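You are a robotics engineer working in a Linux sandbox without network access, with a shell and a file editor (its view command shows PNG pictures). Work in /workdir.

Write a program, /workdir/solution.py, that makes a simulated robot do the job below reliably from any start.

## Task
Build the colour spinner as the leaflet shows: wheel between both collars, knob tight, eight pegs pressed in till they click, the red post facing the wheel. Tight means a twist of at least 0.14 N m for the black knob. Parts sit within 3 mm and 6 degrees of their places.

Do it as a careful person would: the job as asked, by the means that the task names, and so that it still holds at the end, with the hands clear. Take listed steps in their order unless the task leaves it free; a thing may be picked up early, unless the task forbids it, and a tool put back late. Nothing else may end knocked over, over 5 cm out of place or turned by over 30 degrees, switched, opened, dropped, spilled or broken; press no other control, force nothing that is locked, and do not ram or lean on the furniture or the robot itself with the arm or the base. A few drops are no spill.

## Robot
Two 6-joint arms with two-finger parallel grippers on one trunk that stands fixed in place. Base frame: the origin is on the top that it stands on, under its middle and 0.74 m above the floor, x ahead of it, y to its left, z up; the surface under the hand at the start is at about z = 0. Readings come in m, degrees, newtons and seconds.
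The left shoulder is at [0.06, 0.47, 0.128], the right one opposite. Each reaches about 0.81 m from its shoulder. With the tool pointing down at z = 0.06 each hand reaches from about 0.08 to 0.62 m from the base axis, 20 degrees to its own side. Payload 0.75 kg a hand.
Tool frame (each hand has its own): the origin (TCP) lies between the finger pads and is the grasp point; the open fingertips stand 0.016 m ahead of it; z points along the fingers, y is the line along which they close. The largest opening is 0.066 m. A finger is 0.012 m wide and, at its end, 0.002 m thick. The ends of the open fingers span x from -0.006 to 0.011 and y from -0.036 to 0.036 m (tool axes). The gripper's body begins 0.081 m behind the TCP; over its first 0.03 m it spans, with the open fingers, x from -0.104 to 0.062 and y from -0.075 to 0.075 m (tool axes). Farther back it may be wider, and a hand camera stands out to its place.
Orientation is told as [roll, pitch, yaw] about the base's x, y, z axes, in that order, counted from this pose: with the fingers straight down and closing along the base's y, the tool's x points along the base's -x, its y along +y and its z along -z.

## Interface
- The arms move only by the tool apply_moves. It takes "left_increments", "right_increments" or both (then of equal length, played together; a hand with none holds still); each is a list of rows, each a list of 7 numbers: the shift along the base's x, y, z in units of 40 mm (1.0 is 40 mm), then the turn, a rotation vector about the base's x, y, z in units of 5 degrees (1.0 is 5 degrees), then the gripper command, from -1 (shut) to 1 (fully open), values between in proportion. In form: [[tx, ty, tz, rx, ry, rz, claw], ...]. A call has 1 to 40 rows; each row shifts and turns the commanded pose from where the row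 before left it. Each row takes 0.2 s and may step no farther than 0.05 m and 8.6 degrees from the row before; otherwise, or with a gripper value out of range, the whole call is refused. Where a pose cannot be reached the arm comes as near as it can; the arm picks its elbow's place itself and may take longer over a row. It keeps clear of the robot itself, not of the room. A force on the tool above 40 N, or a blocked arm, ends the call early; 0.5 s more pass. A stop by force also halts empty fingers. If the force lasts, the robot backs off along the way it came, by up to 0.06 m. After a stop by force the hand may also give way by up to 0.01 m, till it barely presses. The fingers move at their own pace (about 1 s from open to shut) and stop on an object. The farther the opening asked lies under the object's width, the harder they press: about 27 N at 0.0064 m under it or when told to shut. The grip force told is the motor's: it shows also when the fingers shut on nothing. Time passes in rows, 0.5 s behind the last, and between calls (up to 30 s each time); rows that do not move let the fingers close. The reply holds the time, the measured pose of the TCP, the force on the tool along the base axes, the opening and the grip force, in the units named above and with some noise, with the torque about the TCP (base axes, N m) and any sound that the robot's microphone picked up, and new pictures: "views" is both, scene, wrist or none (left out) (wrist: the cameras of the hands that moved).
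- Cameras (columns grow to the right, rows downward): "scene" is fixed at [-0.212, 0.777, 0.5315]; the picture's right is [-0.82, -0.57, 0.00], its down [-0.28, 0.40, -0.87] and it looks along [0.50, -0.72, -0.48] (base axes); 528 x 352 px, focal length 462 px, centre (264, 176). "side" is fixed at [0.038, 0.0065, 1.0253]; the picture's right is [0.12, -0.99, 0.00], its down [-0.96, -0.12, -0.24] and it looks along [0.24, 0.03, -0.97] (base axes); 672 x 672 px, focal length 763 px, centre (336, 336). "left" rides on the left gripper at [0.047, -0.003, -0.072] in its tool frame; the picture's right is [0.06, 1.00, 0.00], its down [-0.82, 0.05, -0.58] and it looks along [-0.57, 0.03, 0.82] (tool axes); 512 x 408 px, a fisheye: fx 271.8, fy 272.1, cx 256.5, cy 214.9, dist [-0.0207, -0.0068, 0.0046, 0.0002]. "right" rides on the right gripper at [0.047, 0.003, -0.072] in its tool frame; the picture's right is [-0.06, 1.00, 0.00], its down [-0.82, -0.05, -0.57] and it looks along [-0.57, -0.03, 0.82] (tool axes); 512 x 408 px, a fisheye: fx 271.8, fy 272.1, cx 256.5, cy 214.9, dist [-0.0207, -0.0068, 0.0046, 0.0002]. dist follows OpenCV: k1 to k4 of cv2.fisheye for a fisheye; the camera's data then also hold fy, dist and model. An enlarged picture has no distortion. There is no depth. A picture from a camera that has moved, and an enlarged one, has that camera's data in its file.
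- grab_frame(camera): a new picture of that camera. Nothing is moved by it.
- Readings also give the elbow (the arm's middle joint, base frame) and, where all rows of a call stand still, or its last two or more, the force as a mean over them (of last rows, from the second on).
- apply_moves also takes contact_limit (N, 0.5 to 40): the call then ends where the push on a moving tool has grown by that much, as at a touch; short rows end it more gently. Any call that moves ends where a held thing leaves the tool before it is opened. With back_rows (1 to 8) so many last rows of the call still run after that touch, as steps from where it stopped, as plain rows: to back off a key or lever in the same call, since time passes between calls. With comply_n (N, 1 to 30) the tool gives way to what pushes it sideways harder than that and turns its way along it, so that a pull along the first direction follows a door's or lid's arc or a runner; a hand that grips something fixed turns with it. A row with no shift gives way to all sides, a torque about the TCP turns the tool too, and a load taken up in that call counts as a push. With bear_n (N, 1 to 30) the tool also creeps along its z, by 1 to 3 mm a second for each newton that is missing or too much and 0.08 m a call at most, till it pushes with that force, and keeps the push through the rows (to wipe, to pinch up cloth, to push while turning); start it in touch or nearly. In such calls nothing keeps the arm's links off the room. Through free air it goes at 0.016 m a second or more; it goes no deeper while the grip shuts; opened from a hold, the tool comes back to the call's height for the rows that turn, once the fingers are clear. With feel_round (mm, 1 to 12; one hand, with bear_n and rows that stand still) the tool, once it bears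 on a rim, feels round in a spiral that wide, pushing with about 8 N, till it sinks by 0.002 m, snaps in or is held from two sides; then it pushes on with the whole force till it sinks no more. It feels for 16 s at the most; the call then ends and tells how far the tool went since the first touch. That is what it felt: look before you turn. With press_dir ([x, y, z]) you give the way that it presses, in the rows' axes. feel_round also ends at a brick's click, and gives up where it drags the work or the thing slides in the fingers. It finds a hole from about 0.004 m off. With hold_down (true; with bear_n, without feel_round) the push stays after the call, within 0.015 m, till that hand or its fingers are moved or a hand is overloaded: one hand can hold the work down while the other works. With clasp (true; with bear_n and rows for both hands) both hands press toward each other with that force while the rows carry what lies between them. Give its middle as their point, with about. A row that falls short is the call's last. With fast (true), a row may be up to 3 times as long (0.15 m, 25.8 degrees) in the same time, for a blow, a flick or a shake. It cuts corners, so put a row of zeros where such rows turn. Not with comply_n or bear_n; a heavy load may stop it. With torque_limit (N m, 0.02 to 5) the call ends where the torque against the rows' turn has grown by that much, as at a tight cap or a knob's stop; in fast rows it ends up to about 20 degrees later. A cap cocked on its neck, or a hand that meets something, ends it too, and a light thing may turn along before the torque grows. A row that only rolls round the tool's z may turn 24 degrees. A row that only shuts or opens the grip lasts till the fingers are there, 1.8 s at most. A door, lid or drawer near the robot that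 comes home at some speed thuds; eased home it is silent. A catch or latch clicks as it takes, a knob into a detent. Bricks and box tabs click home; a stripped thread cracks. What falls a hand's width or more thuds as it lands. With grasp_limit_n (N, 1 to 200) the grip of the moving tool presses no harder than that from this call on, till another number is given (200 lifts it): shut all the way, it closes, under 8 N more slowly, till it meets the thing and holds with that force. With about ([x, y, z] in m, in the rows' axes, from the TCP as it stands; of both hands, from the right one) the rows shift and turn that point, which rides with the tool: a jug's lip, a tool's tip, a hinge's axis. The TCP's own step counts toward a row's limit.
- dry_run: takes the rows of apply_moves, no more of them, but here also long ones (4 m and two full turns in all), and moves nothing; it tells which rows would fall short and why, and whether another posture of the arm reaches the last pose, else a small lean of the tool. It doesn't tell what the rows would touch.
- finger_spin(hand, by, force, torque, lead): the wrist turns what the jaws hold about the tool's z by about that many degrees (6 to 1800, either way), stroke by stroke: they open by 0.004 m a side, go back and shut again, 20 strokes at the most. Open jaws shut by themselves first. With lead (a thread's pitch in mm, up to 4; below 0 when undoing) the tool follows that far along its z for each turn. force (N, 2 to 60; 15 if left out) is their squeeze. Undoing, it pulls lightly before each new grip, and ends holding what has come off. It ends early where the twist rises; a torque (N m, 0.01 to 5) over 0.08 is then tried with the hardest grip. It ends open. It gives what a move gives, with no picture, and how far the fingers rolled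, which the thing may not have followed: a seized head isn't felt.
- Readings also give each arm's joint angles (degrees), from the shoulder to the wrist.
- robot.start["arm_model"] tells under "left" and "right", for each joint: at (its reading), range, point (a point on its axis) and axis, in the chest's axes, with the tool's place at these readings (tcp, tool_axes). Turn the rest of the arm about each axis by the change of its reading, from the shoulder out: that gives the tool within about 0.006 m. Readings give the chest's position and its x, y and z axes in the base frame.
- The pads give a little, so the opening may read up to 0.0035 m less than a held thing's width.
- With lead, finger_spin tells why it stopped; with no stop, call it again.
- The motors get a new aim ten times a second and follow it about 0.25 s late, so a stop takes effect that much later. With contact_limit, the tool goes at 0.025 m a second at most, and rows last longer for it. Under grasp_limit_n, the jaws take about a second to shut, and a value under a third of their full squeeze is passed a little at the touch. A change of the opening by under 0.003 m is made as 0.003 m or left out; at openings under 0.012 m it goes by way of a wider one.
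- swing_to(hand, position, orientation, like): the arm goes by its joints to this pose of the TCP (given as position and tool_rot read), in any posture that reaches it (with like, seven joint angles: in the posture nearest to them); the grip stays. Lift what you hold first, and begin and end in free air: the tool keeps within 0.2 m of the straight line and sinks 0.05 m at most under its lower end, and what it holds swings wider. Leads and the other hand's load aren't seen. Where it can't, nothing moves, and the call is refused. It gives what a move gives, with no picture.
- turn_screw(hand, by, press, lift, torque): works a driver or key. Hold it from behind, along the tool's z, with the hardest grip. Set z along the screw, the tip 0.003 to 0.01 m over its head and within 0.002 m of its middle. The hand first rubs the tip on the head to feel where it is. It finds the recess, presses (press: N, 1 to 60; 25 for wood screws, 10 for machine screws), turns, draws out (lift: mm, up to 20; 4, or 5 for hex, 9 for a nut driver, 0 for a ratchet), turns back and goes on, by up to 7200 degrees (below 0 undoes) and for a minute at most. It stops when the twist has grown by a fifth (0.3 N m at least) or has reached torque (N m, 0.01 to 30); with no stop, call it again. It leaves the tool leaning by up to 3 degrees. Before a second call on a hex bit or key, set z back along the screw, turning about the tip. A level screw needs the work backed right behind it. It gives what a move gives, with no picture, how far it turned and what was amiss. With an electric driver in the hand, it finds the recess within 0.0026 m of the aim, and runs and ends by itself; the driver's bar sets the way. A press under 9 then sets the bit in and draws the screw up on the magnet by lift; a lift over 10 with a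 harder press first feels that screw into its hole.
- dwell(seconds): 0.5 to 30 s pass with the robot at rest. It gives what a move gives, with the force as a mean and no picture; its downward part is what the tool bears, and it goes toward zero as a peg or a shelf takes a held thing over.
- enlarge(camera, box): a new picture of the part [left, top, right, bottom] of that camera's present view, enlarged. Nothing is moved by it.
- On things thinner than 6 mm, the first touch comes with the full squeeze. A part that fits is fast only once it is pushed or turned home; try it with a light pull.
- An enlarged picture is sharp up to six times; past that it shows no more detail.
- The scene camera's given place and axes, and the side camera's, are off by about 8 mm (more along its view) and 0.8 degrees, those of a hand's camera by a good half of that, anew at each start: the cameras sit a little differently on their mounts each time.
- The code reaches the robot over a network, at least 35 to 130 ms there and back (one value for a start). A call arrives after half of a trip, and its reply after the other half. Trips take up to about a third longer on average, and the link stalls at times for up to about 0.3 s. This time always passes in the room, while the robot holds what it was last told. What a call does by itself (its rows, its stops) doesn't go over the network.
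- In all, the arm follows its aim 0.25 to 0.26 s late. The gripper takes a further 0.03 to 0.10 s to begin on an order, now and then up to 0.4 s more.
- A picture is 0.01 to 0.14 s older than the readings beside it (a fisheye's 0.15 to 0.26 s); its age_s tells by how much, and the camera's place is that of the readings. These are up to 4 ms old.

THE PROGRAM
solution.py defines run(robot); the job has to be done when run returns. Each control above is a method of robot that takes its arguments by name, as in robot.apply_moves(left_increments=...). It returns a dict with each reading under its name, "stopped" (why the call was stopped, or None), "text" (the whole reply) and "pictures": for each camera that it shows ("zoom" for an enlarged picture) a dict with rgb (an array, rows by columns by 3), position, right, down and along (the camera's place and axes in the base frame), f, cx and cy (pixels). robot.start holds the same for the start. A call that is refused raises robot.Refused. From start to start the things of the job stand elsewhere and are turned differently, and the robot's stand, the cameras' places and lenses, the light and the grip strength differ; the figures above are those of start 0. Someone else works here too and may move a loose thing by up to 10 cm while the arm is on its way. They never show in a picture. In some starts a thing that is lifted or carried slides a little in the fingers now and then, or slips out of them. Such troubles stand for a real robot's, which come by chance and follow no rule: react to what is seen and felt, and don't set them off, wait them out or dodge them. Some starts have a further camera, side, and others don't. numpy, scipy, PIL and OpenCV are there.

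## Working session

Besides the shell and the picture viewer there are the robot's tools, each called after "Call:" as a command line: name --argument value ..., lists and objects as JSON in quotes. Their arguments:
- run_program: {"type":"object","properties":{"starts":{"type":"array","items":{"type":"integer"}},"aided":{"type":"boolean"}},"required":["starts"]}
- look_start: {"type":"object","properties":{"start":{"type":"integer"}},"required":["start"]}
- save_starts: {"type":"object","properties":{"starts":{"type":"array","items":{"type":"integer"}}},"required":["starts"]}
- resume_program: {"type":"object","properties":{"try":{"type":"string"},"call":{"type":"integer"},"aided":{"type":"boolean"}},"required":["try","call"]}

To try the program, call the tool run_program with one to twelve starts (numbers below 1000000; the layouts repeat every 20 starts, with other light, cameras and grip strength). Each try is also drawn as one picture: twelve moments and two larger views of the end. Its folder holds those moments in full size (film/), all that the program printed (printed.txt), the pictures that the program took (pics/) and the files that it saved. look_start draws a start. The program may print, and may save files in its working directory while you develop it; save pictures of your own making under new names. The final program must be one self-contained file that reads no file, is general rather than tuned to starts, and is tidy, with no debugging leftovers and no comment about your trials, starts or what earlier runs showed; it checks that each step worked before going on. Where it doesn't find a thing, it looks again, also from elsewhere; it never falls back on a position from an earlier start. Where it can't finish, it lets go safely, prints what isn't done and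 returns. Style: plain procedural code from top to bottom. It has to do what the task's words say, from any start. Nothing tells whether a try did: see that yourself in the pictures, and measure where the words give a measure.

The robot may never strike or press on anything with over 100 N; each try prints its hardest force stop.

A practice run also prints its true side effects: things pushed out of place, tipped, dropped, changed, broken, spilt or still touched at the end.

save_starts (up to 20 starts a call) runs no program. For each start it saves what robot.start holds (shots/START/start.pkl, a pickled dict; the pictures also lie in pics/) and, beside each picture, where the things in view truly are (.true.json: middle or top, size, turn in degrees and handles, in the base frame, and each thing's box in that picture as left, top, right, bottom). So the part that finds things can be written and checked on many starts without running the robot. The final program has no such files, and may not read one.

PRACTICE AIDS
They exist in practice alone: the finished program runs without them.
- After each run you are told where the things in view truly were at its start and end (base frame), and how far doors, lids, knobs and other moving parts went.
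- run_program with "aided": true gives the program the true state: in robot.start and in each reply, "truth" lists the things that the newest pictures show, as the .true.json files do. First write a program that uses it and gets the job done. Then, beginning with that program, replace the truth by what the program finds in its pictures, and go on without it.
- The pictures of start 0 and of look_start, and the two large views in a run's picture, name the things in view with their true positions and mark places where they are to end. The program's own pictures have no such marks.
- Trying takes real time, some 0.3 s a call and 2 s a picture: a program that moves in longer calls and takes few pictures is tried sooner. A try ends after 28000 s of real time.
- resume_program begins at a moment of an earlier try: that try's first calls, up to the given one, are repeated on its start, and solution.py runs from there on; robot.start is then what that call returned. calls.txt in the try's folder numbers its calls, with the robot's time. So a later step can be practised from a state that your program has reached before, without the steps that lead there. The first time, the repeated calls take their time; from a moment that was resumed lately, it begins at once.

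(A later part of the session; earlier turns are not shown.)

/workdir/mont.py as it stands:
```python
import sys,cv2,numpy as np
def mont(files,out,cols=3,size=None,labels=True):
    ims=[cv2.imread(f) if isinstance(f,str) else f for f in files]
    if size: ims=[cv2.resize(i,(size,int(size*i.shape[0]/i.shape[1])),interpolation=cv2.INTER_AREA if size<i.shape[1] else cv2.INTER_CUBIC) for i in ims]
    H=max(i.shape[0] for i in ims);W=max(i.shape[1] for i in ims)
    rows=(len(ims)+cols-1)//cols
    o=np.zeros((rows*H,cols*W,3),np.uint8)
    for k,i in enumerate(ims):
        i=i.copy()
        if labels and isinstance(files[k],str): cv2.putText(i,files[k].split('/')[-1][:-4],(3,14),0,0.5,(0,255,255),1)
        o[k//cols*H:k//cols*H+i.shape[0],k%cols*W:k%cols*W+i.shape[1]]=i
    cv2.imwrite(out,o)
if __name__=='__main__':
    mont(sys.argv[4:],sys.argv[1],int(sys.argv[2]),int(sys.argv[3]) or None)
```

```bash
cd /workdir && cat src/e_seeing.py src/f_parts.py devhead.py
```

```text
# ---------------------------------------------------------------- seeing

def calibrate_fingers(side, shot):
    """Finds the camera's place on the hand from the fingers in its picture."""
    arm = arms[side]
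    seen = inv(shot['told']) @ arm['reading']
    outline = finger_outline(arm['opening'])
    fits = [fit_outline(shot, lambda eye: outline, seen, np.diag([0.005] * 3 + [0.004] * 3)**2,
                        (20, 14, 9, 5, 3, 2), -UP, (x, y, 0, 0, 0, 0))
            for x in (-0.008, -0.003, 0.003, 0.008) for y in (-0.006, 0, 0.006)]
    shift, _, share, _ = max(fits, key=lambda fit: fit[3])
    shot.pop('marks', 0)  #DEV
    LOG('fingers', side, shift[:3] * 1000, share)  #DEV
    if share > 0.88:
        arm['mount'] = inv(seen @ twist(shift))


def camera(shot):
    """Where the camera was when it took this picture."""
    return true_pose(shot['side'], shot['reading']) @ arms[shot['side']]['mount']


def cover(shot, points, margin=3):
    """Marks the polygon with these corners, given in the camera's frame, as hidden."""
    mask = cv2.fillPoly(np.zeros(shot['free'].shape, np.uint8), [np.int32(project(shot, points))], 1)
    shot['free'] = shot['free'] & (cv2.dilate(mask, np.ones((2 * margin + 1,) * 2)) == 0)


def cover_body(shot, points):
    """Marks what a convex body with these points, given in the base frame, hides."""
    seen = carry(inv(camera(shot)), points)
    cover(shot, seen[cv2.convexHull(np.float32(project(shot, seen)), returnPoints=False)[:, 0]], 2)


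def look(side, *legs, opening=None):
    """Moves, lets the arm come to rest and returns its camera's picture."""
    arm = arms[side]
    reply = move(side, *legs, opening=opening, rest=3, views='wrist')
    shot = prepared(reply['pictures'][side])
    KEEP(side, shot)  #DEV
    if arm['mount'] is None:
        calibrate_fingers(side, shot)
        if arm['mount'] is None:
            return None
    shot.update(side=side, reading=arm['reading'])
    for patch in finger_patches(arm['opening']):
        cover(shot, carry(inv(arm['mount']), patch))
    return shot


def loosen(name, sideways, turn, height=0.0, tilt=0.0):
    """Widens the doubt about a thing's pose."""
    index = BLOCKS[name]
    job['doubt'][index, index] += np.array([sideways, sideways, height, tilt, tilt, turn])**2


def forget(name):
    job['doubt'][BLOCKS[name], :] = job['doubt'][:, BLOCKS[name]] = 0
    loosen(name, 0.01, 4 * DEG, 0.001, 0.15 * DEG)


def measure(shot, name, guess, reaches):
    """Fits the board, the base or the wheel, and relates the fit to all that is in doubt."""
    side, arm, shape = shot['side'], arms[shot['side']], BIG[name]
    seen = inv(camera(shot)) @ guess
    slopes = np.zeros((6, len(job['doubt'])))
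    slopes[:, BLOCKS[name]] = np.eye(6)
    for column, step in zip(BLOCKS[side], 1e-4 * np.eye(12)):
        shifted = true_pose(side, shot['reading'], arm['error'] + step) @ arm['mount']
        slopes[:, column] = untwist(inv(shifted @ seen) @ guess) / 1e-4
    doubt = slopes @ job['doubt'] @ slopes.T + np.diag([0.0003] * 3 + [0.1 * DEG] * 3)**2
    start = fit_outline(shot, shape['outline'], seen, doubt, reaches, shape['tint'])[0]
    shift, left, share, hits = fit_outline(shot, shape['details'], seen, doubt, (4, 3, 2, 2), None, start)
    return dict(guess=guess, shift=shift, doubt=doubt, left=left, slopes=slopes, share=share, hits=hits)


def adopt(shot, name, fit):
    """Lets a fit correct the thing's pose and the arm's calibration."""
    gain = job['doubt'] @ fit['slopes'].T @ inv(fit['doubt'])
    change = gain @ fit['shift']
    job['doubt'] -= gain @ (fit['doubt'] - fit['left']) @ gain.T
    things[name] = fit['guess']
    for key in things:
        things[key] = things[key] @ twist(change[BLOCKS[key]])
    for side, arm in arms.items():
        arm['error'] = arm['error'] + change[BLOCKS[side]]
    LOG('see', name, '%.2f' % fit['share'], fit['hits'], fit['shift'][:3] * 1000, fit['shift'][3:] / DEG, 'at', things[name][:3, 3] * 1000, '%.1f' % (heading(things[name][:, 0]) / DEG), 'err', arms[shot['side']]['error'][:6] / DEG)  #DEV


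def socket_darkness(shot, frame):
    """How much darker the picture is at the base's socket than around it."""
    spots = np.vstack([circle(SOCKET, 0.003, 8)[0], circle(SOCKET, 0.016, 8)[0]])
    pixels = project(shot, carry(inv(camera(shot)) @ frame, spots))
    brightness = sample(shot['tints'], pixels[None])[0, :, 2]
    return (np.median(brightness[8:]) - np.median(brightness[:8])) * in_view(shot, pixels[:8]).all()


def track(shot, name):
    """Looks for a thing where it was last seen."""
    fit = measure(shot, name, things[name], (9, 5))
    good = fit['share'] > 0.55 and fit['hits'] > 30
    if good:
        adopt(shot, name, fit)
    else:
        LOG('lost', name, fit['share'], fit['hits'])  #DEV
    return good


def discover(shot, name, floor, centre, half):
    """Looks for a thing anywhere near a point."""
    before = job['doubt'].copy()
    forget(name)
    fits = [measure(shot, name, guess, (20, 14, 9, 5)) for guess in search(shot, name, floor, centre, half)]
    if name == 'base':
        fits = [fit for fit in fits if socket_darkness(shot, fit['guess'] @ twist(fit['shift'])) > 0.4]
    fits = [fit for fit in fits if fit['share'] > 0.75 and fit['hits'] > 100]
    if fits:
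        adopt(shot, name, max(fits, key=lambda fit: fit['hits']))
    else:
        job['doubt'] = before
        LOG('not found', name)  #DEV
    return bool(fits)


# ---------------------------------------------------------------- the small parts

SHAFT = np.vstack([block(0.0138, 0.0126, -0.01, 0.072), block(0.0126, 0.0138, -0.01, 0.072)])
POINTER = np.array([[x, y, z] for z in (0.0645, 0.072)
                    for x, y in ((0, -0.007), (0, 0.007), (0.022, -0.007), (0.022, 0.007), (0.042, 0))])

# bodies: convex pieces; rings: round edges seen from above, as height and radius; grip: where the
# fingertips go; colour: the range of its tints; tint: how it stands out; face: the height of what
# shows in that colour; area: of that from above.
PARTS = {
    'collar': dict(bodies=[lathe((0, 0.012), (0.012, 0.012))], rings=[(0.012, 0.0054), (0.012, 0.012)],
                   lean=20, width=0.024, grip=(0, 0, 0.0065), colour=[(-3, -3, 3), (-1.1, -0.62, 7)],
                   tint=np.array([-0.6, -0.6, 0]), face=0.012, area=3.6e-4),
    'knob': dict(bodies=[lathe((0, 0.009), (0.013, 0.009)),
                         lathe((0.0125, 0.016), (0.025, 0.016), (0.027, 0.008), sides=10)], rings=[],
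                 lean=0, width=0.031, grip=(-0.004, 0, 0.005), colour=[(-0.35, -0.2, 0), (0.2, 0.2, 4.1)],
                 tint=-UP, face=0.021, area=8e-4),
    'peg': dict(bodies=[PEG_BODY, lathe((0, 0.0033), (-0.0062, 0.0033), (-0.008, 0.0021))], rings=[],
                lean=25, width=0.013, grip=(0, 0, 0.005), colour=[(-0.3, -0.16, 4.7), (0.2, 0.2, 7)],
                tint=UP, face=0.015, area=1.8e-4),
    'post': dict(bodies=[SHAFT, POINTER], rings=[],
                 lean=20, width=0.014, grip=(0, 0, 0.05), colour=[(-3, 0.55, 0), (0.2, 4, 7)],
                 tint=np.array([0, 0.8, 0]), face=0.05, area=9e-4),
    'wheel': dict(bodies=[WHEEL_DISC],
                  lean=0, width=0.032, grip=(-0.002, 0, DISC + 0.005)),
}


def part_outline(kind, sunk=-1.0):
    """A part's outline; what lies below the height `sunk` is hidden in a hole."""
    if kind == 'wheel':
        return wheel_details
    bodies = [np.maximum(body, [-1, -1, sunk]) for body in PARTS[kind]['bodies'] if body[:, 2].max() > sunk]
    rings = [circle(height * UP, radius, 16) for height, radius in PARTS[kind]['rings']]
    return lambda eye: joined([silhouettes(bodies, eye, 48)] + rings)


def relief(points, margin=0.0):
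    """The height of the table, the board, the base or the wheel under these points."""
    heights = np.zeros(np.shape(points)[:-1])
    for name, size, top in (('board', BOARD_SIZE, BOARD_TOP), ('base', BASE_SIZE, BASE_TOP)):
        inside = (abs(carry(inv(things[name]), points)[..., :2]) < np.array(size) / 2 + margin).all(-1)
        heights = np.where(inside, things[name][2, 3] + top, heights)
    inside = norm((points - things['wheel'][:3, 3])[..., :2], axis=-1) < WHEEL_RADIUS + margin
    return np.where(inside, things['wheel'][2, 3] + DISC, heights)


def support(point):
    """Which of the big things lies under a point, if any."""
    height = relief(point)
    return next((name for name, top in (('wheel', DISC), ('base', BASE_TOP), ('board', BOARD_TOP))
                 if abs(things[name][2, 3] + top - height) < 1e-6), None)


def fit_standing(shot, kind, guess, doubt, rise=0.0007):
    """Fits an upright part within about `doubt` of a pose. Returns its pose and how well it fits."""
    seen = inv(camera(shot)) @ guess
    reach = 1.5 * doubt * shot['f'] / norm(seen[:3, 3])
    turn = {'knob': 15 * DEG, 'post': 5 * DEG}.get(kind, 0.001)
    spread = np.diag([doubt, doubt, rise, 0.5 * DEG, 0.5 * DEG, turn])**2
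    outline = part_outline(kind, sunk=0)
    start = fit_outline(shot, outline, seen, spread, [size for size in (20, 14, 9) if size < reach] + [5],
                        PARTS[kind]['tint'])[0]
    shift, _, share, hits = fit_outline(shot, outline, seen, spread, (3, 2, 2), None, start)
    found = guess @ twist(shift)
    return flat(*found[:3, 3], heading(found[:, 0])), share * (hits > 20)


def coloured(shot, kind, frame):
    """The share of a part's outline, drawn in a little, that shows the part's colour."""
    seen, points = inv(camera(shot)) @ frame, []
    for body in PARTS[kind]['bodies']:
        rim = silhouette(np.maximum(body, [-1, -1, 0]), inv(seen)[:3, 3], 24)[0]
        points += [0.7 * rim + 0.3 * rim.mean(0)] * int(body[:, 2].max() > 0)
    pixels = project(shot, carry(seen, np.vstack(points)))
    return (cv2.inRange(sample(shot['tints'], pixels[None]), *PARTS[kind]['colour'])[0] > 0).mean()


def blobs(shot, kind, centre, half):
    """The places near a point where the picture shows a patch of this part's colour and size."""
    shape, eye = PARTS[kind], camera(shot)[:3, 3]
    pixels, points = top_view(shot, BOARD_TOP + shape['face'], centre, half, 0.001)
    mask = cv2.inRange(sample(shot['tints'], pixels), *shape['colour']) * in_view(shot, pixels)
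    count, labels, stats, _ = cv2.connectedComponentsWithStats(cv2.morphologyEx(mask, cv2.MORPH_OPEN, np.ones((3, 3))))
    places = []
    for k in range(1, count):
        if 0.25 < stats[k, cv2.CC_STAT_AREA] * 1e-6 / shape['area'] < 4:
            ray = points[labels == k].mean(0) - eye
            floor = relief(eye + ray)
            places.append(eye + ray * (floor + shape['face'] - eye[2]) / ray[2] - shape['face'] * UP)
    return places


def spot(shot, kind, centre, half):
    """The poses of all upright parts of this kind that the picture shows near a point."""
    if kind == 'post':
        guesses = [things['board'] @ flat(*POST_PLACE, k * 90 * DEG) for k in range(4)]
    else:
        guesses = [flat(*place, yaw) for place in blobs(shot, kind, centre, half)
                   for yaw in ((0, 18 * DEG) if kind == 'knob' else (0,))]
    found = []
    for frame, share in sorted((fit_standing(shot, kind, guess, 0.005) for guess in guesses), key=lambda fit: -fit[1]):
        if share > 0.6 and all(norm((frame - other)[:3, 3]) > 0.01 for other in found):
            LOG('   spot', kind, frame[:3, 3] * 1000, '%.0f %.2f' % (heading(frame[:, 0]) / DEG, share))  #DEV
            found.append(frame)
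    return found


import pickle, time  #DEV
np.set_printoptions(precision=1, suppress=True, linewidth=250)  #DEV
SHOTS = []  #DEV
def LOG(*a):  #DEV
    with open('log.txt', 'a') as f: print(*[np.round(x, 2) if isinstance(x, np.ndarray) and abs(x).max() < 2 else x for x in a], file=f)  #DEV
def SOUND(reply):  #DEV
    return ' | '.join(l for l in reply['text'].split('\n') if not l.startswith(('left', 'right', 'chest', 'clock', 'hardest', 'stops so')))[:300]  #DEV
def DEBUG(shot, frame, points, visible, hits):  #DEV
    shot.setdefault('marks', []).append((project(shot, carry(frame, points)), visible, hits))  #DEV
def FLUSH():  #DEV
    if SHOTS and SHOTS[-1]:  #DEV
        shot = SHOTS[-1]; SHOTS[-1] = None  #DEV
        pickle.dump({k: v for k, v in shot.items() if k not in ('plain', 'tints', 'rgb', 'free')} | {'png': cv2.imencode('.png', shot['rgb'][:, :, ::-1])[1]}, open('shot%03d.pkl' % len(SHOTS), 'wb'))  #DEV
def KEEP(side, shot):  #DEV
    import copy  #DEV
    FLUSH(); SHOTS.append(shot); LOG('SHOT', len(SHOTS), side)  #DEV
    shot['job'] = copy.deepcopy({k: v for k, v in job.items() if k != 'robot'})  #DEV
    shot['state'] = copy.deepcopy((side, job['doubt'], arms, things))  #DEV
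class COUNTED:  #DEV
    def __init__(self, robot, n=0): self.robot, self.n, self.start, self.Refused = robot, n, robot.start, robot.Refused  #DEV
    def __getattr__(self, name):  #DEV
        self.n += 1  #DEV
        def call(**k):  #DEV
            r = getattr(self.robot, name)(**k)  #DEV
            with open('replies.pkl', 'ab') as f: pickle.dump((self.n, name, {a: b for a, b in k.items() if 'incre' not in a}, {s: (a['command'], a['aim_known'], a['way']) for s, a in arms.items()}, {a: b for a, b in r.items() if a != 'pictures'}), f)  #DEV
            return r  #DEV
        return call  #DEV
def CHECK(name):  #DEV
    LOG('CHECK', name, 'call', job['robot'].n)  #DEV
    pickle.dump(({k: v for k, v in job.items() if k != 'robot'}, arms, things, job['robot'].n), open('state%03d.pkl' % job['robot'].n, 'wb'))  #DEV
def RESTORE(robot):  #DEV
    import base64  #DEV
    j, a, t, n = pickle.loads(base64.b64decode(STATE)); job.update(j, robot=COUNTED(robot, n)); arms.update(a); things.update(t)  #DEV
def TRUTH(side, name):  #DEV
    if 'truth' in job['robot'].start:  #DEV
        for t in job['robot'].grab_frame(camera=side).get('truth', []):  #DEV
            if any(n in t['name'] for n in ([name] if isinstance(name, str) else name)) and (name != 'peg' or t['centre'][2] > 0.03): LOG('   TRUTH', t['name'], t['centre'], t['yaw'], t['tilt'])  #DEV
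```

```bash
cd /workdir && cat src/g_hands.py
```

```text
# ---------------------------------------------------------------- choosing how to reach

TRAVEL = 0.115   # fingertips and what they carry pass everything at this height
SPREAD = 0.018   # how much wider than a part the fingers open for it
PARKED = {'left': (0.36, 0.38, 0.18), 'right': (0.36, -0.32, 0.18)}


def other(side):
    return 'left' if side == 'right' else 'right'


def azimuth(side, point):
    return heading(point[:2] - SHOULDER[side][:2])


def ease(side, tool):
    """How well the arm can take a pose: 1 is easy, and below 0 it is at a limit."""
    q, span = wanted_joints(side, tool), norm(wrist_offset(side, tool))
    inward = q[0] * (1 if side == 'right' else -1)
    elbow_inward = (ELBOW_OFFSET * np.cos(q[1]) + UPPER_ARM * np.sin(q[1])) * np.sin(inward)
    roll, bend, spin = abs(q[3:] / DEG)
    return min(1, (76 - inward / DEG) / 3, (elbow_inward + 0.035) / 0.025, (0.596 - span) / 0.025, (span - 0.17) / 0.05,
               (bend - 15) / 20, (122 - bend) / 10, (85 - roll) / 20, (168 - spin) / 15) - roll / 400 - spin / 1500


def viewpoint(side, point, nearest=-1):
    """How well, and from which pose, the hand's camera can look at a point."""
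    options = []
    for back, lean in ((-0.04, 0), (0.03, 10), (0.1, 20), (0.17, 25)):
        for yaw in np.arange(-90, 91, 15) * DEG:
            tool = grasp_pose(carry(flat(*point[:2], 0.17, yaw), (-back, 0, 0)), yaw, lean * DEG)
            if back >= nearest:
                options.append((ease(side, tool) - 3 * back - 0.1 * abs(yaw), tool))
    return max(options, key=lambda option: option[0])


def hand_points(opening):
    """Points on the fingers, the gripper's body and its camera, in the tool's frame."""
    levels = np.arange(-80, 17, 4)
    low, high, inner, outer = (np.interp(levels, [-81, -45, -10, 16], marks) for marks in (
        [-31, -23, -10, -1], [28, 26, 14, 9], [8, 6, 2.6, 0], [45, 29, 13.4, 2]))
    finger = np.vstack([np.c_[low + share * (high - low), y, levels] for share in (0, 0.5, 1) for y in (inner, outer)])
    finger = finger / 1000 + [0, opening / 2, 0]
    body = [(x, y, -0.081) for x in np.linspace(-0.104, 0.062, 12) for y in np.linspace(-0.075, 0.075, 11)]
    camera = [(x, y, -0.062) for x in (0.04, 0.055, 0.07) for y in (-0.02, 0, 0.02)]
    return np.vstack([finger, finger * [1, -1, 1], body, camera])


def obstacles(point):
    """Upright cylinders, as x, y, radius and top, round everything but what stands at this point."""
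    found = [(0, 0, 0.06, 1), (*carry(things['base'], SPINDLE)[:2], 0.016, 0.108)]
    standing = [(kind, frame) for kind, frames in job['loose'].items() for frame in frames]
    standing += [('peg', things['wheel'] @ flat(*hole(k))) for k in job['pegs']]
    for kind, frame in standing:
        for body in PARTS[kind]['bodies'] * int(norm(frame[:2, 3] - point[:2]) > 0.008):
            points = carry(frame, body)
            middle = (points.max(0) + points.min(0))[:2] / 2
            found.append((*middle, norm(points[:, :2] - middle, axis=1).max(), points[:, 2].max()))
    return np.array([each for each in found if norm(each[:2] - point[:2]) > 0.008])


def merit(side, tool, hand, around):
    """How well the hand can come down to a pose between the things around it."""
    reach = min(ease(side, tool), ease(side, raised(tool, max(TRAVEL - tool[2, 3], 0.02))))
    if reach < -1:
        return reach - 10
    points = carry(tool, hand)
    beside = norm(points[:, None, :2] - around[:, :2], axis=2) - around[:, 2]
    room = np.maximum(beside, points[:, 2:] - around[:, 3]).min()
    above = (points[:, 2] - relief(points, 0.003)).min()
    return reach + min(0, room / 0.008 - 1, above / 0.002 - 1)


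def grasp(kind, part, yaw, lean):
    """The tool's pose on an upright part."""
    return grasp_pose(part[:3, 3] + carry(flat(0, 0, 0, yaw), PARTS[kind]['grip']), yaw, lean)


def grasps(kind, part, leans=range(0, 46, 5)):
    """For each hand, lean and way round of holding an upright part, the best merit and its yaw."""
    hand, around, best = hand_points(PARTS[kind]['width'] + SPREAD), obstacles(part[:3, 3]), {}
    for side in arms:
        if kind == 'post':
            ways_round = [[heading(part[:, 0])], [heading(-part[:, 0])]]
        else:
            ways_round = [azimuth(side, part[:3, 3]) + np.arange(-75, 76, 15) * DEG]
        for lean in leans:
            for k, yaws in enumerate(ways_round):
                best[side, lean, k] = max((merit(side, grasp(kind, part, yaw, lean * DEG), hand, around), yaw) for yaw in yaws)
    return best


def best_way(kind, taking, putting):
    """The best way to hold a part, given the grasps where it is taken and where it is put."""
    ways = []
    for key in putting:
        merits = taking[key][0], putting[key][0]
        ways.append(dict(key=key, side=key[0], lean=key[1] * DEG, yaw=taking[key][1], end=putting[key][1], merit=min(merits),
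                         worth=min(merits) + 0.2 * max(merits) - abs(key[1] - PARTS[kind]['lean']) / 500))
    return max(ways, key=lambda way: way['worth'])


# ---------------------------------------------------------------- getting about and keeping track

def route(side, goal):
    """The legs that bring the tool over everything to a pose."""
    held, start = arms[side]['held'], true_pose(side)
    height = TRAVEL + 0.016 + (0 if held is None else held['hang'])
    if norm(goal[:2, 3] - start[:2, 3]) < 0.012:
        return [(goal, FAST)]
    legs = [(raised(frame, height - frame[2, 3]), FAST) for frame in (start, goal) if frame[2, 3] < height]
    return legs + [(goal, FAST)]


def settle(goal):
    """The legs that end at a pose always from the same side, so that friction acts alike."""
    start = raised(goal, 0.012)
    start[:3, 3] += 0.005 * goal[:3, 1]
    return [(start, 0.01), (goal, SLOW)]


def park(side):
    goal = grasp_pose(PARKED[side], 0)
    if norm((goal - true_pose(side))[:3, 3]) > 0.02:
        move(side, *route(side, goal))


def view(point, side=None, nearest=-1):
    """Looks at a point from above, with the hand that gets there best."""
    if side is None:
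        side = max(arms, key=lambda side: viewpoint(side, point)[0] - 2 * (arms[side]['held'] is not None))
    park(other(side))
    opening = FULL_OPENING if arms[side]['held'] is None else None
    return look(side, *route(side, viewpoint(side, point, nearest)[1]), opening=opening)


def unhidden(shot, name):
    """The picture without the parts of it where something stands in front of this thing."""
    hiding = [carry(held_pose(side), body) for side, arm in arms.items() if arm['held']
              for body in PARTS[arm['held']['kind']]['bodies']]
    if job['mounted'] and name != 'board':
        bodies = [STACK] + [PEG_BODY + hole(k) for k in job['pegs']] + PARTS['wheel']['bodies'] * (name == 'base')
        hiding += [carry(things['wheel'], body) for body in bodies]
    rest = dict(shot)
    for points in hiding:
        cover_body(rest, points)
    return rest


def tie(name):
    """Once the wheel is on the spindle, the base and the wheel shift together."""
    if job['mounted'] and name != 'board':
        gap = (things['wheel'][:3, 3] - carry(things['base'], SPINDLE))[:2]
        things['base' if name == 'wheel' else 'wheel'][:2, 3] += gap if name == 'wheel' else -gap


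def align_holes(shot):
    """Turns the wheel's pose so that its holes lie on the picture's dark spots."""
    turns = np.arange(-22, 22, 0.5) * DEG
    spots = np.vstack([circle(hole(k), 0.002, 8)[0] for k in range(8)])
    pixels = np.array([project(shot, carry(inv(camera(shot)) @ things['wheel'] @ flat(0, 0, 0, turn), spots)) for turn in turns])
    brightness, visible = sample(shot['tints'], pixels)[..., 2], in_view(shot, pixels)
    if visible.any():
        dark = visible & (brightness < np.median(brightness[visible]) - 1)
        counts = np.convolve(dark.sum(1), np.array([1, 2, 3, 4, 3, 2, 1]) / 16, 'same')
        LOG('   align', '%.1f %.1f' % (turns[np.argmax(counts)] / DEG, counts.max()), np.sort(counts[abs(turns - turns[np.argmax(counts)]) > 5 * DEG])[-1:])  #DEV
        if counts.max() > 3:
            things['wheel'] = things['wheel'] @ flat(0, 0, 0, turns[np.argmax(counts)])


def follow(shot, name):
    """Keeps up with the board, the base or the wheel, which may have shifted a little."""
    loosen(name, 0.0015, *((4 * DEG, 0.0002, 0.2 * DEG) if name == 'wheel' else (0.3 * DEG,)))
    shot.setdefault('marks', [])  #DEV
    shot = unhidden(shot, name)
    if name == 'wheel' and job['mounted']:
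        align_holes(shot)
    found = track(shot, name)
    tie(name)
    return found


def count_sectors(shot):
    """Tells by the sectors' colours which of the wheel's eight holes is which."""
    middles = circle(DISC * UP, 0.048, 8)[0]
    pixels = project(shot, carry(inv(camera(shot)) @ things['wheel'], middles))
    tints, colours = sample(shot['tints'], pixels[None])[0, :, :2], wheel_pattern(*middles.T[:2, None])[0][0, :, :2]
    costs = [np.minimum(norm(tints - np.roll(colours, k, 0), axis=1), 1) @ in_view(shot, pixels) for k in range(8)]
    LOG('sectors', np.array(costs))  #DEV
    if min(costs) < costs[0] - 1:
        things['wheel'] = things['wheel'] @ flat(0, 0, 0, np.argmin(costs) * 45 * DEG)


def locate(name, side=None):
    """Makes sure where the board, the base or the wheel is. Returns the picture that shows it."""
    last = things[name][:3, 3].copy()
    for aside in ((0, 0), (0, -0.1), (0, 0.1), (0.08, 0), (-0.08, 0)):
        shot = view(last[:2] + aside, side)
        found = follow(shot, name)
        if not found and job['mounted'] and name != 'board':
            found = discover(shot, 'wheel', things['wheel'][2, 3], last, 0.14)
            tie('wheel')
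            found = found and (name == 'wheel' or discover(unhidden(shot, name), name, 0, things[name][:3, 3], 0.04))
        elif not found:
            found = discover(shot, name, last[2], last, 0.14)
        if found:
            if name == 'wheel':
                count_sectors(unhidden(shot, name))
            return shot
    raise Trouble(f'the {name} is not to be found')


def in_place(kind, frame):
    """Whether a part at this pose is one of those that are already fitted."""
    if norm(frame[:2, 3] - carry(things['base'], SPINDLE)[:2]) < 0.022:
        return True
    return kind == 'peg' and any(norm((frame[:3, 3] - carry(things['wheel'], hole(k)))[:2]) < 0.012 for k in job['pegs'])


def find(kind):
    """The poses of the loose parts of this kind, looked for first where one was last."""
    for name in [job['left on'].pop(kind, 'board'), 'board', 'base']:
        shot = locate(name)
        job['loose'] = {each: [frame for frame in spot(shot, each, things[name][:3, 3], 0.16) if not in_place(each, frame)]
                        for each in ('collar', 'knob', 'peg', 'post')}
        if job['loose'][kind]:
            return job['loose'][kind]
    raise Trouble(f'no loose {kind} is to be found')


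# ---------------------------------------------------------------- taking and putting

def held_pose(side):
    return true_pose(side) @ arms[side]['held']['pose']


def holding(side):
    arm = arms[side]
    return arm['held'] is not None and abs(arm['opening'] + 0.0015 - PARTS[arm['held']['kind']]['width']) < 0.004


def see_held(shot, side):
    """Measures how the part sits in the fingers."""
    held = arms[side]['held']
    require(holding(side), f'the {held["kind"]} is not in the fingers')
    outline, seen = part_outline(held['kind']), inv(camera(shot)) @ held_pose(side)
    doubt = np.diag([0.002, 0.0007, 0.002, 1 * DEG, 3 * DEG, 5 * DEG if held['kind'] == 'knob' else 0.01])**2
    if held['kind'] == 'wheel':
        doubt = np.diag([0.002, 0.002, 0.002, 2 * DEG, 2 * DEG, 3 * DEG])**2
    fits = [fit_outline(shot, outline, seen, doubt, reaches) for reaches in ((3, 2, 2), (12, 8, 5, 3, 2))]
    shift, _, share, _ = max(fits, key=lambda fit: fit[3])
    if share > 0.5:
        held['pose'] = held['pose'] @ twist(shift)
    LOG('   held', held['kind'], '%.2f' % share, shift[:3] * 1000, shift[3:] / DEG, 'in tool', held['pose'][:3, 3] * 1000, 'world', held_pose(side)[:3, 3] * 1000, held_pose(side)[:2, 2] / DEG)  #DEV
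    require(share > 0.5, f'the {held["kind"]} is not seen in the fingers')


def refit(shot, kind, part, doubt):
    """A standing part's pose in a new picture."""
    if kind == 'wheel':
        require(follow(shot, 'wheel'), 'the wheel is not where it was')
        return things['wheel']
    name = support(part[:3, 3])
    if name:
        place = inv(things[name]) @ part
        follow(shot, name)
        part = things[name] @ place
    part, share = fit_standing(shot, kind, part, doubt)
    LOG('   refit', kind, part[:3, 3] * 1000, '%.2f' % share)  #DEV
    require(share > 0.55, f'the {kind} is not where it was')
    return part


def pick(kind, part, way):
    """Takes a standing part and lifts it a little."""
    side, shape = way['side'], PARTS[kind]
    arm, turn = arms[side], way['yaw'] - heading(part[:, 0])
    LOG('PICK', kind, side, *['%s %.0f' % (k, way[k] / DEG) for k in ('lean', 'yaw', 'end')], '%.2f' % way['merit'])  #DEV

    def goal():
        return grasp(kind, part, heading(part[:, 0]) + turn, way['lean'])

    top = HUB_TOP if kind == 'wheel' else max(body[:, 2].max() for body in shape['bodies'])
    over = top - shape['grip'][2] + 0.012
    park(other(side))
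    shot = look(side, *route(side, raised(goal(), over + 0.02)), (raised(goal(), over), SLOW), opening=shape['width'] + SPREAD)
    part = refit(shot, kind, part, 0.005)
    for _ in range(3):
        shot = look(side, (raised(goal(), over), 0.008), (goal(), SLOW))
        part = refit(shot, kind, part, 0.002)
        LOG('   pick miss', (inv(goal()) @ true_pose(side))[:3, 3] * 1000)  #DEV
        if norm((goal() - true_pose(side))[:3, 3]) < 0.002:
            break
    move(side, opening=0, rest=5)
    job['loose'][kind] = [frame for frame in job['loose'].get(kind, []) if norm((frame - part)[:3, 3]) > 0.012]
    if kind in ('collar', 'peg'):
        part = flat(*part[:3, 3], way['yaw'])
    arm['held'] = dict(kind=kind, pose=inv(true_pose(side)) @ part, hang=shape['grip'][2] + 0.01, way=way)
    arm['held']['pose'][1, 3] = 0
    require(holding(side), f'the fingers missed the {kind}')
    see_held(look(side, (raised(true_pose(side), 0.03), SLOW)), side)


def bearing(side, target):
    """The tool's pose that sets the held part upright at a target."""
    held = arms[side]['held']
    tool = inv(held['pose'])
    turn = heading(target[:, 0]) if held['kind'] == 'post' else held['way']['end'] + 90 * DEG - heading(tool[:, 1])
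    return flat(*target[:3, 3], turn) @ tool


def hover(side, anchor, place, height, tolerance, watcher=None):
    """Holds the part over its place on the anchor. Returns the tool's pose that puts it there."""
    def goal():
        return bearing(side, things[anchor] @ place)

    def check(*legs):
        if watcher:
            move(side, *legs)
        shot = look(watcher) if watcher else look(side, *legs)
        see_held(shot, side)
        require(follow(shot, anchor), f'the {anchor} is not where it was')

    if not watcher:
        park(other(side))
    if norm((goal() - true_pose(side))[:2, 3]) > 0.012:
        check(*route(side, raised(goal(), max(height + 0.02, TRAVEL - (things[anchor] @ place)[2, 3]))))
    for count in range(5):
        check(*settle(raised(goal(), height)))
        miss = carry(flat(0, 0, 0, -arms[side]['held']['way']['end']), (held_pose(side) - things[anchor] @ place)[:3, 3])
        LOG('   hover miss', (miss - height * UP) * 1000)  #DEV
        if norm(miss[:2] * [0.5, 1]) < tolerance * (1 + count / 4):
            break
    return goal()


def feel_round(side):
    """Lets the tool feel round in a small spiral until the part sinks."""
    reply = note(job['robot'].apply_moves(**{side + '_increments': [[0, 0, 0, 0, 0, 0, -1]] * 5},
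                                          bear_n=5, press_dir=[0, 0, -1], feel_round=3))
    lose_aim(side)
    LOG('  BEAR', reply['clock'], true_pose(side)[:3, 3] * 1000, 'part', held_pose(side)[:3, 3] * 1000, arms[side]['force'], SOUND(reply))  #DEV


def lower(side, goal, heights):
    """Lowers the tool by stages to a pose, feeling for the way wherever the part is held up."""
    for height in heights:
        if true_pose(side)[2, 3] - goal[2, 3] > height + 0.002:
            move(side, (raised(goal, height), SLOW), push=0)
        if true_pose(side)[2, 3] - goal[2, 3] > height + 0.004:
            feel_round(side)
            goal = raised(true_pose(side), goal[2, 3] - true_pose(side)[2, 3])
    return true_pose(side)[2, 3] - goal[2, 3]


def let_go(side, rise=0.05):
    """Opens the fingers and lifts the hand."""
    arm = arms[side]
    move(side, opening=min(arm['opening'] + SPREAD, FULL_OPENING), rest=4)
    arm['held'] = None
    move(side, (raised(true_pose(side), rise), 0.008), push=0)
    regain_aim(side)
```

```bash
cd /workdir && cat src/h_steps.py; cat dev.py fake.py t28.py
```

```text
# ---------------------------------------------------------------- the steps

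COLLAR_SEAT, WHEEL_SEAT = flat(*SPINDLE[:2], BASE_TOP), flat(*SPINDLE[:2], BASE_TOP + 0.012)
TOP_COLLAR_SEAT, KNOB_SEAT = flat(0, 0, HUB_TOP), flat(0, 0, HUB_TOP + 0.012)
POST_SEAT = flat(*SOCKET - 0.006 * UP, np.pi)
STACK = lathe((DISC, HUB_RADIUS), (0.071, HUB_RADIUS))
SPINDLE_SHOULDER = 0.080
STROKE = 140  # degrees to either side


def survey():
    """Finds the board, the wheel and the base, and sees each from three sides to calibrate the arms."""
    for side, name, floor, centre in (('right', 'board', 0, (0.31, -0.17)), ('left', 'wheel', TRAY_FLOOR, (0.33, 0.36)),
                                      ('left', 'base', 0, (0.31, 0.12))):
        for aside in ((0, 0), (0, -0.09), (0, 0.07), (0.06, 0)):
            point = np.add(centre, aside)
            shot = look(side, (grasp_pose((*point, 0.27), 0, -6 * DEG), FAST), opening=FULL_OPENING)
            if shot and discover(shot, name, floor, point, 0.2):
                break
        require(name in things, f'the {name} is not to be found')
        point = things[name][:3, 3]
        for turn, lean, height in ((-35, 10, 0.16), (45, 15, 0.14)):
            yaw = turn * DEG + 0.5 * azimuth(side, point)
            tool = grasp_pose(carry(flat(*point, yaw), (0.01, 0, height)), yaw, lean * DEG * (name != 'base'))
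            loosen(name, 0.0003, 0.1 * DEG)
            track(look(side, (tool, FAST)), name)


def relays(kind):
    """Places where a part can be set down to be taken anew, each with the thing that it is on."""
    if kind == 'post':
        return [('board', flat(*POST_PLACE, k * 90 * DEG)) for k in range(4)]
    if job['mounted']:
        return [('wheel', flat(0, 0, DISC, (k + 0.5) * 45 * DEG) @ flat(0.054, 0)) for k in (1, 2, 3, 6, 7)]
    return [('base', flat(*SPINDLE[:2], BASE_TOP, k * 60 * DEG) @ flat(0.06, 0)) for k in range(1, 6)]


def put_down(side, anchor, place):
    """Stands the held part on a place from where it can be taken again."""
    kind = arms[side]['held']['kind']
    if kind == 'post':
        lower(side, hover(side, anchor, place, 0.017, 0.0007), [0.004, 0])
    else:
        move(side, (hover(side, anchor, place, 0.012, 0.003), SLOW), push=0)
    let_go(side)
    job['left on'][kind] = anchor


def fetch(kind, putting):
    """Gets a part into a hand that can take one of these grasps at its place. Returns that hand."""
    for side, arm in arms.items():
        if arm['held']:
            way = arm['held']['way']
            if putting.get(way['key'], (-1,))[0] > -0.1:
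                way['end'] = putting[way['key']][1]
                return side
            set_aside(side)
    for _ in range(2):
        part = things['wheel'] if kind == 'wheel' else min(find(kind), key=lambda frame: norm(frame[:3, 3] - SHOULDER['right']))
        taking = grasps(kind, part)
        way, detours = best_way(kind, taking, putting), []
        if way['merit'] < 0.4 and kind != 'wheel':
            for relay in relays(kind):
                between = grasps(kind, things[relay[0]] @ relay[1])
                first, second = best_way(kind, taking, between), best_way(kind, between, putting)
                detours.append((min(first['merit'], second['merit']), first, relay))
        best = max(detours, key=lambda detour: detour[0], default=(-np.inf,))
        if best[0] < way['merit'] + 0.1:
            require(way['merit'] > -0.1, f'the {kind} is out of reach')
            pick(kind, part, way)
            return way['side']
        require(best[0] > -0.1, f'the {kind} is out of reach')
        pick(kind, part, best[1])
        put_down(best[1]['side'], *best[2])
    raise Trouble(f'the {kind} is still out of reach')


def set_aside(side):
    """Stands the held part on the place that this hand reaches best."""
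    kind, way = arms[side]['held']['kind'], arms[side]['held']['way']
    (_, way['end']), relay = max(((grasps(kind, things[anchor] @ place)[way['key']], (anchor, place))
                                  for anchor, place in relays(kind)), key=lambda option: option[0])
    put_down(side, *relay)


def thread_on(side, anchor, place, watcher=None):
    """Slides the held collar or wheel down the spindle to its place."""
    to_shoulder = things['base'][2, 3] + SPINDLE_SHOULDER - (things[anchor] @ place)[2, 3]
    goal = hover(side, anchor, place, to_shoulder + 0.018, 0.0008, watcher)
    left = lower(side, goal, [to_shoulder - 0.006, 0.001])
    require(left < to_shoulder - 0.003, 'the part does not go over the spindle')


def stands_at(kind, anchor, place, side=None):
    """Looks whether a part of this kind stands at a place on the anchor."""
    shot = locate(anchor, side)
    target = things[anchor] @ place
    found, share = fit_standing(shot, kind, target, 0.001, 0.002)
    LOG('   seated', kind, (found - target)[:3, 3] * 1000, '%.2f' % share, '%.2f' % coloured(shot, kind, found))  #DEV
    return share > 0.45 and coloured(shot, kind, found) > 0.25 and norm((found - target)[:3, 3]) < 0.003


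def add_collar(anchor, place):
    if not stands_at('collar', anchor, place, 'right'):
        side = fetch('collar', grasps('collar', things[anchor] @ place))
        thread_on(side, anchor, place)
        let_go(side)
        require(stands_at('collar', anchor, place, side), 'the collar is not seated')


def wheel_is_on():
    locate('base', 'left')
    if not arms['left']['held']:
        locate('wheel', 'left')
    return norm(things['wheel'][:3, 3] - (things['base'] @ WHEEL_SEAT)[:3, 3]) < 0.003


def add_wheel():
    if not wheel_is_on():
        side = fetch('wheel', grasps('wheel', things['base'] @ WHEEL_SEAT, [0]))
        watcher = other(side)
        move(watcher, *route(watcher, viewpoint(watcher, carry(things['base'], SPINDLE), 0.15)[1]), opening=FULL_OPENING)
        thread_on(side, 'base', WHEEL_SEAT, watcher)
        things['wheel'] = flat(*(things['base'] @ WHEEL_SEAT)[:3, 3], heading(held_pose(side)[:, 0]))
        forget('wheel')
        let_go(side, 0.09)
        require(wheel_is_on(), 'the wheel is not seated')
    job['mounted'] = True


def screw_down(side):
    """Turns the held knob, stroke by stroke, to its stop. It is pressed so that the base stays put."""
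    arm, centre = arms[side], (things['wheel'] @ raised(KNOB_SEAT, 0.005))[:3, 3]
    ahead = azimuth(side, centre)

    def at(turn):
        return grasp('knob', flat(*centre), ahead + turn * DEG, 0), FAST

    def present():
        return wrap(heading(true_pose(side)[:, 1]) - 90 * DEG - ahead) / DEG

    for stroke in range(16):
        push = 12 if stroke else 4
        move(side, at(present()), push=push, rest=2)
        reply = move(side, *map(at, np.linspace(present(), -STROKE, 9)[1:]), push=push, torque_limit=0.3)
        if reply['stopped']:
            move(side, (at(present() - 12)[0], SLOW), push=16)
        twisting = np.mean([move(side, push=push, rest=1)[side + '_moment'][2] for _ in range(1 + 2 * bool(reply['stopped']))])
        LOG('  STROKE', stroke, '%.2f' % twisting, held_pose(side)[:3, 3] * 1000); TRUTH(side, ('knob', 'base')) if reply['stopped'] or stroke == 0 else 0  #DEV
        move(side, at(present()), push=0, rest=1)
        if reply['stopped'] and twisting > 0.3:
            return True
        move(side, opening=0.044, rest=3)
        move(side, *map(at, np.linspace(present(), STROKE, 9)[1:]), push=0)
        move(side, opening=0, rest=4)
        if not holding(side):
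            break
    return False


def add_knob():
    locate('wheel', 'left')
    side = fetch('knob', grasps('knob', things['wheel'] @ KNOB_SEAT, [0]))
    goal = hover(side, 'wheel', KNOB_SEAT, 0.018, 0.0006)
    move(side, (raised(goal, 0.005), SLOW), push=0)
    tight = screw_down(side)
    let_go(side)
    require(tight and stands_at('knob', 'wheel', KNOB_SEAT, side), 'the knob is not tight')


def off_station(side, number):
    """How far the wheel has to turn anticlockwise to bring this hole nearest to an arm's shoulder."""
    wheel = things['wheel']
    return wrap(heading(SHOULDER[side] - wheel[:3, 3]) - heading(wheel[:, 0]) - number * 45 * DEG)


def next_hole(side):
    return min((k for k in range(8) if k not in job['pegs']), key=lambda k: abs(off_station(side, k)))


def turn_wheel(side):
    """Turns the wheel on by one hole, with the nearest fitted peg between the open fingers."""
    number = min(job['pegs'], key=lambda k: abs(off_station(side, k)))
    turn = off_station(side, number - 1)
    options = grasps('peg', things['wheel'] @ flat(0, 0, 0, turn) @ flat(*hole(number)), range(15, 46, 5))
    lean = max((key for key in options if key[0] == side), key=lambda key: options[key][0] - key[1] / 300)[1] * DEG

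    def at(share, height):
        peg = things['wheel'] @ flat(0, 0, 0, share * turn) @ flat(*hole(number) + height * UP)
        return grasp('peg', peg, azimuth(side, peg[:3, 3]), lean)

    LOG('TURN', side, turn / DEG, lean / DEG)  #DEV
    park(other(side))
    shot = look(side, *route(side, at(0, 0.04)), (at(0, 0.03), SLOW), opening=PARTS['peg']['width'] + 0.008)
    require(follow(shot, 'wheel'), 'the wheel is not where it was')
    move(side, *[(at(share, 0.004), 0.006) for share in np.linspace(0, 1.07, 7)], push=0, rest=2)
    move(side, (at(1, 0.04), 0.008), push=0)
    things['wheel'] = things['wheel'] @ flat(0, 0, 0, turn)


def press_in(side, goal, short, sweep):
    """Sets the held peg's pin down a little short of its hole, draws it over the hole and presses.

    Returns whether the peg snapped in.
    """
    job['snapped'], start = False, true_pose(side)
    ahead = flat(0, 0, 0, arms[side]['held']['way']['end'])[:3, 0]
    landing = pose(ahead * (ahead @ (goal - start)[:3, 3] - short) + UP * (goal[2, 3] + 0.005 - start[2, 3])) @ start
    keep_lead(side)
    move(side, (landing, 0.003), push=0)
    LOG('  LAND', short * 1000, sweep * 1000, carry(flat(0, 0, 0, -heading(ahead)), (true_pose(side) - goal)[:3, 3]) * 1000, arms[side]['force'])  #DEV
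    if sweep:
        wrist = pose((0, 0, -HAND))
        move(side, (raised(landing @ wrist @ pose(turn=(0, -sweep / HAND, 0)) @ inv(wrist), -0.003), 0.001), push=0)
        LOG('  SWEPT', carry(flat(0, 0, 0, -heading(ahead)), (true_pose(side) - goal)[:3, 3]) * 1000, arms[side]['force'])  #DEV
    seat = raised(true_pose(side), (goal - true_pose(side))[2, 3])
    for push in (4, 8, 12, 15, 18):
        move(side, (seat, SLOW), push=push, rest=1)
        LOG('  PRESS', push, carry(flat(0, 0, 0, -heading(ahead)), (true_pose(side) - goal)[:3, 3]) * 1000, arms[side]['force'], job['snapped'])  #DEV
        if job['snapped'] or (push > 4 and (true_pose(side) - seat)[2, 3] > 0.0053):
            break
    move(side, (raised(true_pose(side), 0.001), SLOW), push=0, rest=1)
    return job['snapped']


def add_peg():
    side = 'right'
    for _ in range(8):
        locate('wheel', side)
        if abs(off_station(side, next_hole(side))) < 25 * DEG or arms[side]['held']:
            break
        turn_wheel(side)
    number = next_hole(side)
    place = flat(*hole(number))
    fetch('peg', {key: value for key, value in grasps('peg', things['wheel'] @ place).items() if key[0] == side})
    for count, short in enumerate((0.0006, 0.0016, -0.0004, 0.0006, 0.0026)):
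        sweep = 0.005 * ((len(job['pegs']) + count) % 2)
        if press_in(side, hover(side, 'wheel', place, 0.018, 0.0006), 0.0024 if sweep else short, sweep):
            job['pegs'].append(number)
            LOG('SNAP', count, sweep); see_held(shot := look(side), side); follow(shot, 'wheel'); LOG('RESIDUAL', carry(flat(0, 0, 0, -arms[side]['held']['way']['end']), (held_pose(side) - things['wheel'] @ place)[:3, 3]) * 1000)  #DEV
            let_go(side)
            return
        move(side, (raised(true_pose(side), 0.015), SLOW), push=0)
        regain_aim(side)
    raise Trouble('the peg does not snap in')


def add_post():
    if not stands_at('post', 'base', POST_SEAT):
        side = fetch('post', {key: value for key, value in grasps('post', things['base'] @ POST_SEAT).items() if key[2] == 0})
        goal = hover(side, 'base', POST_SEAT, 0.023, 0.0007)
        require(lower(side, goal, [0.008]) < 0.012, 'the post does not enter its socket')
        for push in (8, 14, 20, 26):
            move(side, (goal, SLOW), push=push, rest=2)
            LOG('  PRESS', push, (true_pose(side) - goal)[:3, 3] * 1000, arms[side]['force']); TRUTH(side, 'post')  #DEV
        move(side, (true_pose(side), SLOW), push=0, rest=1)
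        let_go(side)
        require(stands_at('post', 'base', POST_SEAT, side), 'the post is not seated')


STEPS = [('finding the parts', survey),
         ('the lower collar', lambda: add_collar('base', COLLAR_SEAT)),
         ('the wheel', add_wheel),
         ('the upper collar', lambda: add_collar('wheel', TOP_COLLAR_SEAT)),
         ('the knob', add_knob),
         *[(f'peg {count}', add_peg) for count in range(1, 9)],
         ('the red post', add_post)]


def recover():
    """Brings both hands up into free air, open unless they hold a part."""
    for side, arm in arms.items():
        if not holding(side):
            arm['held'] = None
            move(side, opening=min(max(arm['opening'], 0.012) + SPREAD, FULL_OPENING), rest=3)
        rise = TRAVEL + 0.016 + (arm['held']['hang'] if arm['held'] else 0) - true_pose(side)[2, 3]
        if rise > 0:
            move(side, (raised(true_pose(side), rise), 0.008), push=0)
        regain_aim(side)


def attempt(step):
    """Tries a step several times. Returns whether it got done."""
    for count in range(5):
        try:
            if count:
                recover()
            step()
            return True
        except (Trouble, job['robot'].Refused) as trouble:
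            print(f'Trying again: {trouble}.')
            LOG('TROUBLE', trouble)  #DEV
    return False


def run(robot):
    begin(robot)
    job['robot'] = COUNTED(robot)  #DEV
    job.update({'done': 0, 'mounted': False, 'pegs': [], 'loose': {}, 'left on': {}})
    if STATE: RESTORE(robot)  #DEV
    for side in arms:
        regain_aim(side)
    CHECK(job['done'])  #DEV
    while job['done'] < len(STEPS) and attempt(STEPS[job['done']][1]):
        job['done'] += 1
        CHECK(job['done'])  #DEV
    FLUSH()  #DEV
    for side in arms:
        park(side)
    missing = [name for name, _ in STEPS[job['done']:]]
    print('Not done: ' + ', '.join(missing) + '.' if missing else 'The colour spinner is built.')
import sys,types,pickle,numpy as np,cv2,glob
from mont import mont
np.set_printoptions(precision=2,suppress=True,linewidth=220)
def source(): return ''.join(open(f).read() for f in sorted(glob.glob('/workdir/src/*.py')))
S=types.ModuleType('S'); S.DEBUG=None
open('/tmp/S.py','w').write(source())
exec(compile(source(),'/tmp/S.py','exec'),S.__dict__)
globals().update({k:v for k,v in S.__dict__.items() if not k.startswith('__')})
def dbg(shot,frame,points,visible,hits): shot.setdefault('marks',[]).append((S.project(shot,S.carry(frame,points)),visible,hits))
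S.DEBUG=dbg; S.LOG=print; S.KEEP=lambda *a:0
def drawn(shot,s=2,last=None,gamma=.7):
    im=cv2.resize(np.clip(255*(shot['plain'][:,:,::-1]/200.)**gamma,0,255).astype(np.uint8),None,fx=s,fy=s,interpolation=cv2.INTER_CUBIC)
    for uv,vis,hit in shot.get('marks',[])[-last if last else 0:]:
        for u,v,h in zip(uv,vis,hit): cv2.circle(im,tuple(int(c) for c in np.clip(((u+.5)*s-.5)*16,-1e5,1e5)),16,(0,255,0) if h else (0,0,255) if v else (255,128,0),-1,cv2.LINE_AA,4)
    return im
def dataset(st,run='006'):
    out,pics,tr=pickle.load(open(f'/workdir/runs/{run}_start{st}/data.pkl','rb')); V=[]
    for h,d,png,r,cmd in pics:
        d=dict(d); d['rgb']=cv2.imdecode(png,1)[:,:,::-1].copy(); d['h']=h; d['r']=r; d['cmd']=cmd; V.append(S.prepared(d))
    return V,tr
def rundir(run,st): return glob.glob(f'/workdir/runs/{int(run):03d}_start{st}')[0]
def getshot(run,st,n):
    d=pickle.load(open(f'{rundir(run,st)}/shot{n:03d}.pkl','rb')); d['rgb']=cv2.imdecode(d['png'],1)[:,:,::-1].copy(); return S.prepared(d)
def replay(run,st,n):
    sh=getshot(run,st,n); side,P,a,t=sh['state']; S.job['doubt']=P; S.arms.clear(); S.arms.update(a); S.things.clear(); S.things.update(t); sh['marks']=[]; S.job.update(sh.get('job',{}))
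    arm=a[side]
    if arm['mount'] is None: S.calibrate_fingers(side,sh)
    sh.update(side=side,reading=arm['reading'])
    for patch in S.finger_patches(arm['opening']): S.cover(sh,S.carry(inv(arm['mount']),patch))
    return sh
STS=[0,1,2,3,5,6,9,10,13,16]
def replies(run,st):
    f=open(rundir(run,st)+'/replies.pkl','rb'); R=[]
    while True:
        try: R.append(pickle.load(f))
        except EOFError: return R
# kinematic stand-in for the robot, to catch plain programming errors
from dev import *
class Fake:
    class Refused(Exception): pass
    def __init__(s): s.n=0; s.start={}; s.rows=0
    def reply(s,text=''):
        r=dict(text=text,stopped=None,clock=s.rows*.2)
        for side,a in S.arms.items():
            q=joints(side,a['command']); sag,fr=slack(q); q=q+sag-a['way']*fr-a['bias']; T=forward(side,q)
            r.update({side+'_position':T[:3,3],side+'_tool_rot':Rotation.from_matrix((T@FINGERS_DOWN)[:3,:3]).as_euler('xyz',degrees=True),side+'_grip_width':max(a['asked'],s.width),side+'_grip_force':0,side+'_joint angles':q/DEG,side+'_contact_force':[0,0,0],side+'_moment':[0,0,0]})
        return r
    def apply_moves(s,**k):
        rows=np.array(k.get('left_increments') or k.get('right_increments')); assert len(rows)<=40 and norm(rows[:,:3],axis=1).max()<=1.25 and norm(rows[:,3:6],axis=1).max()<=1.72; s.rows+=len(rows)+2.5; s.n+=1
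        return s.reply(s.text)
    def swing_to(s,**k): return s.reply()
    width=0.0115; text='snap'
def setup(run,st,call,quiet=True):
    j,a,t,n=pickle.load(open(f'{rundir(run,st)}/state{call:03d}.pkl','rb')); S.job.update(j,robot=Fake()); S.arms.update(a); S.things.update(t)
    S.SOUND=lambda r:''; S.TRUTH=lambda *a:0; S.CHECK=print
    S.LOG=lambda *a: None if quiet and a[0].startswith('  move') else print(*a)
    S.look=lambda side,*legs,opening=None: (S.move(side,*legs,opening=opening,rest=3),{'side':side})[1]
    S.follow=lambda *a:True; S.see_held=lambda *a:None; S.refit=lambda shot,kind,part,d:part; S.count_sectors=lambda *a:0; S.unhidden=lambda s,n:s
    S.spot=lambda shot,kind,c,h: [S.things['board']@flat(*p) for p in PEG_PLACES] if kind=='peg' else []
from fake import *
import time
setup(20,0,170); t=time.time()
for k in range(3): S.add_peg(); print('rows',S.job['robot'].rows*.2,S.job['robot'].n,time.time()-t)
```

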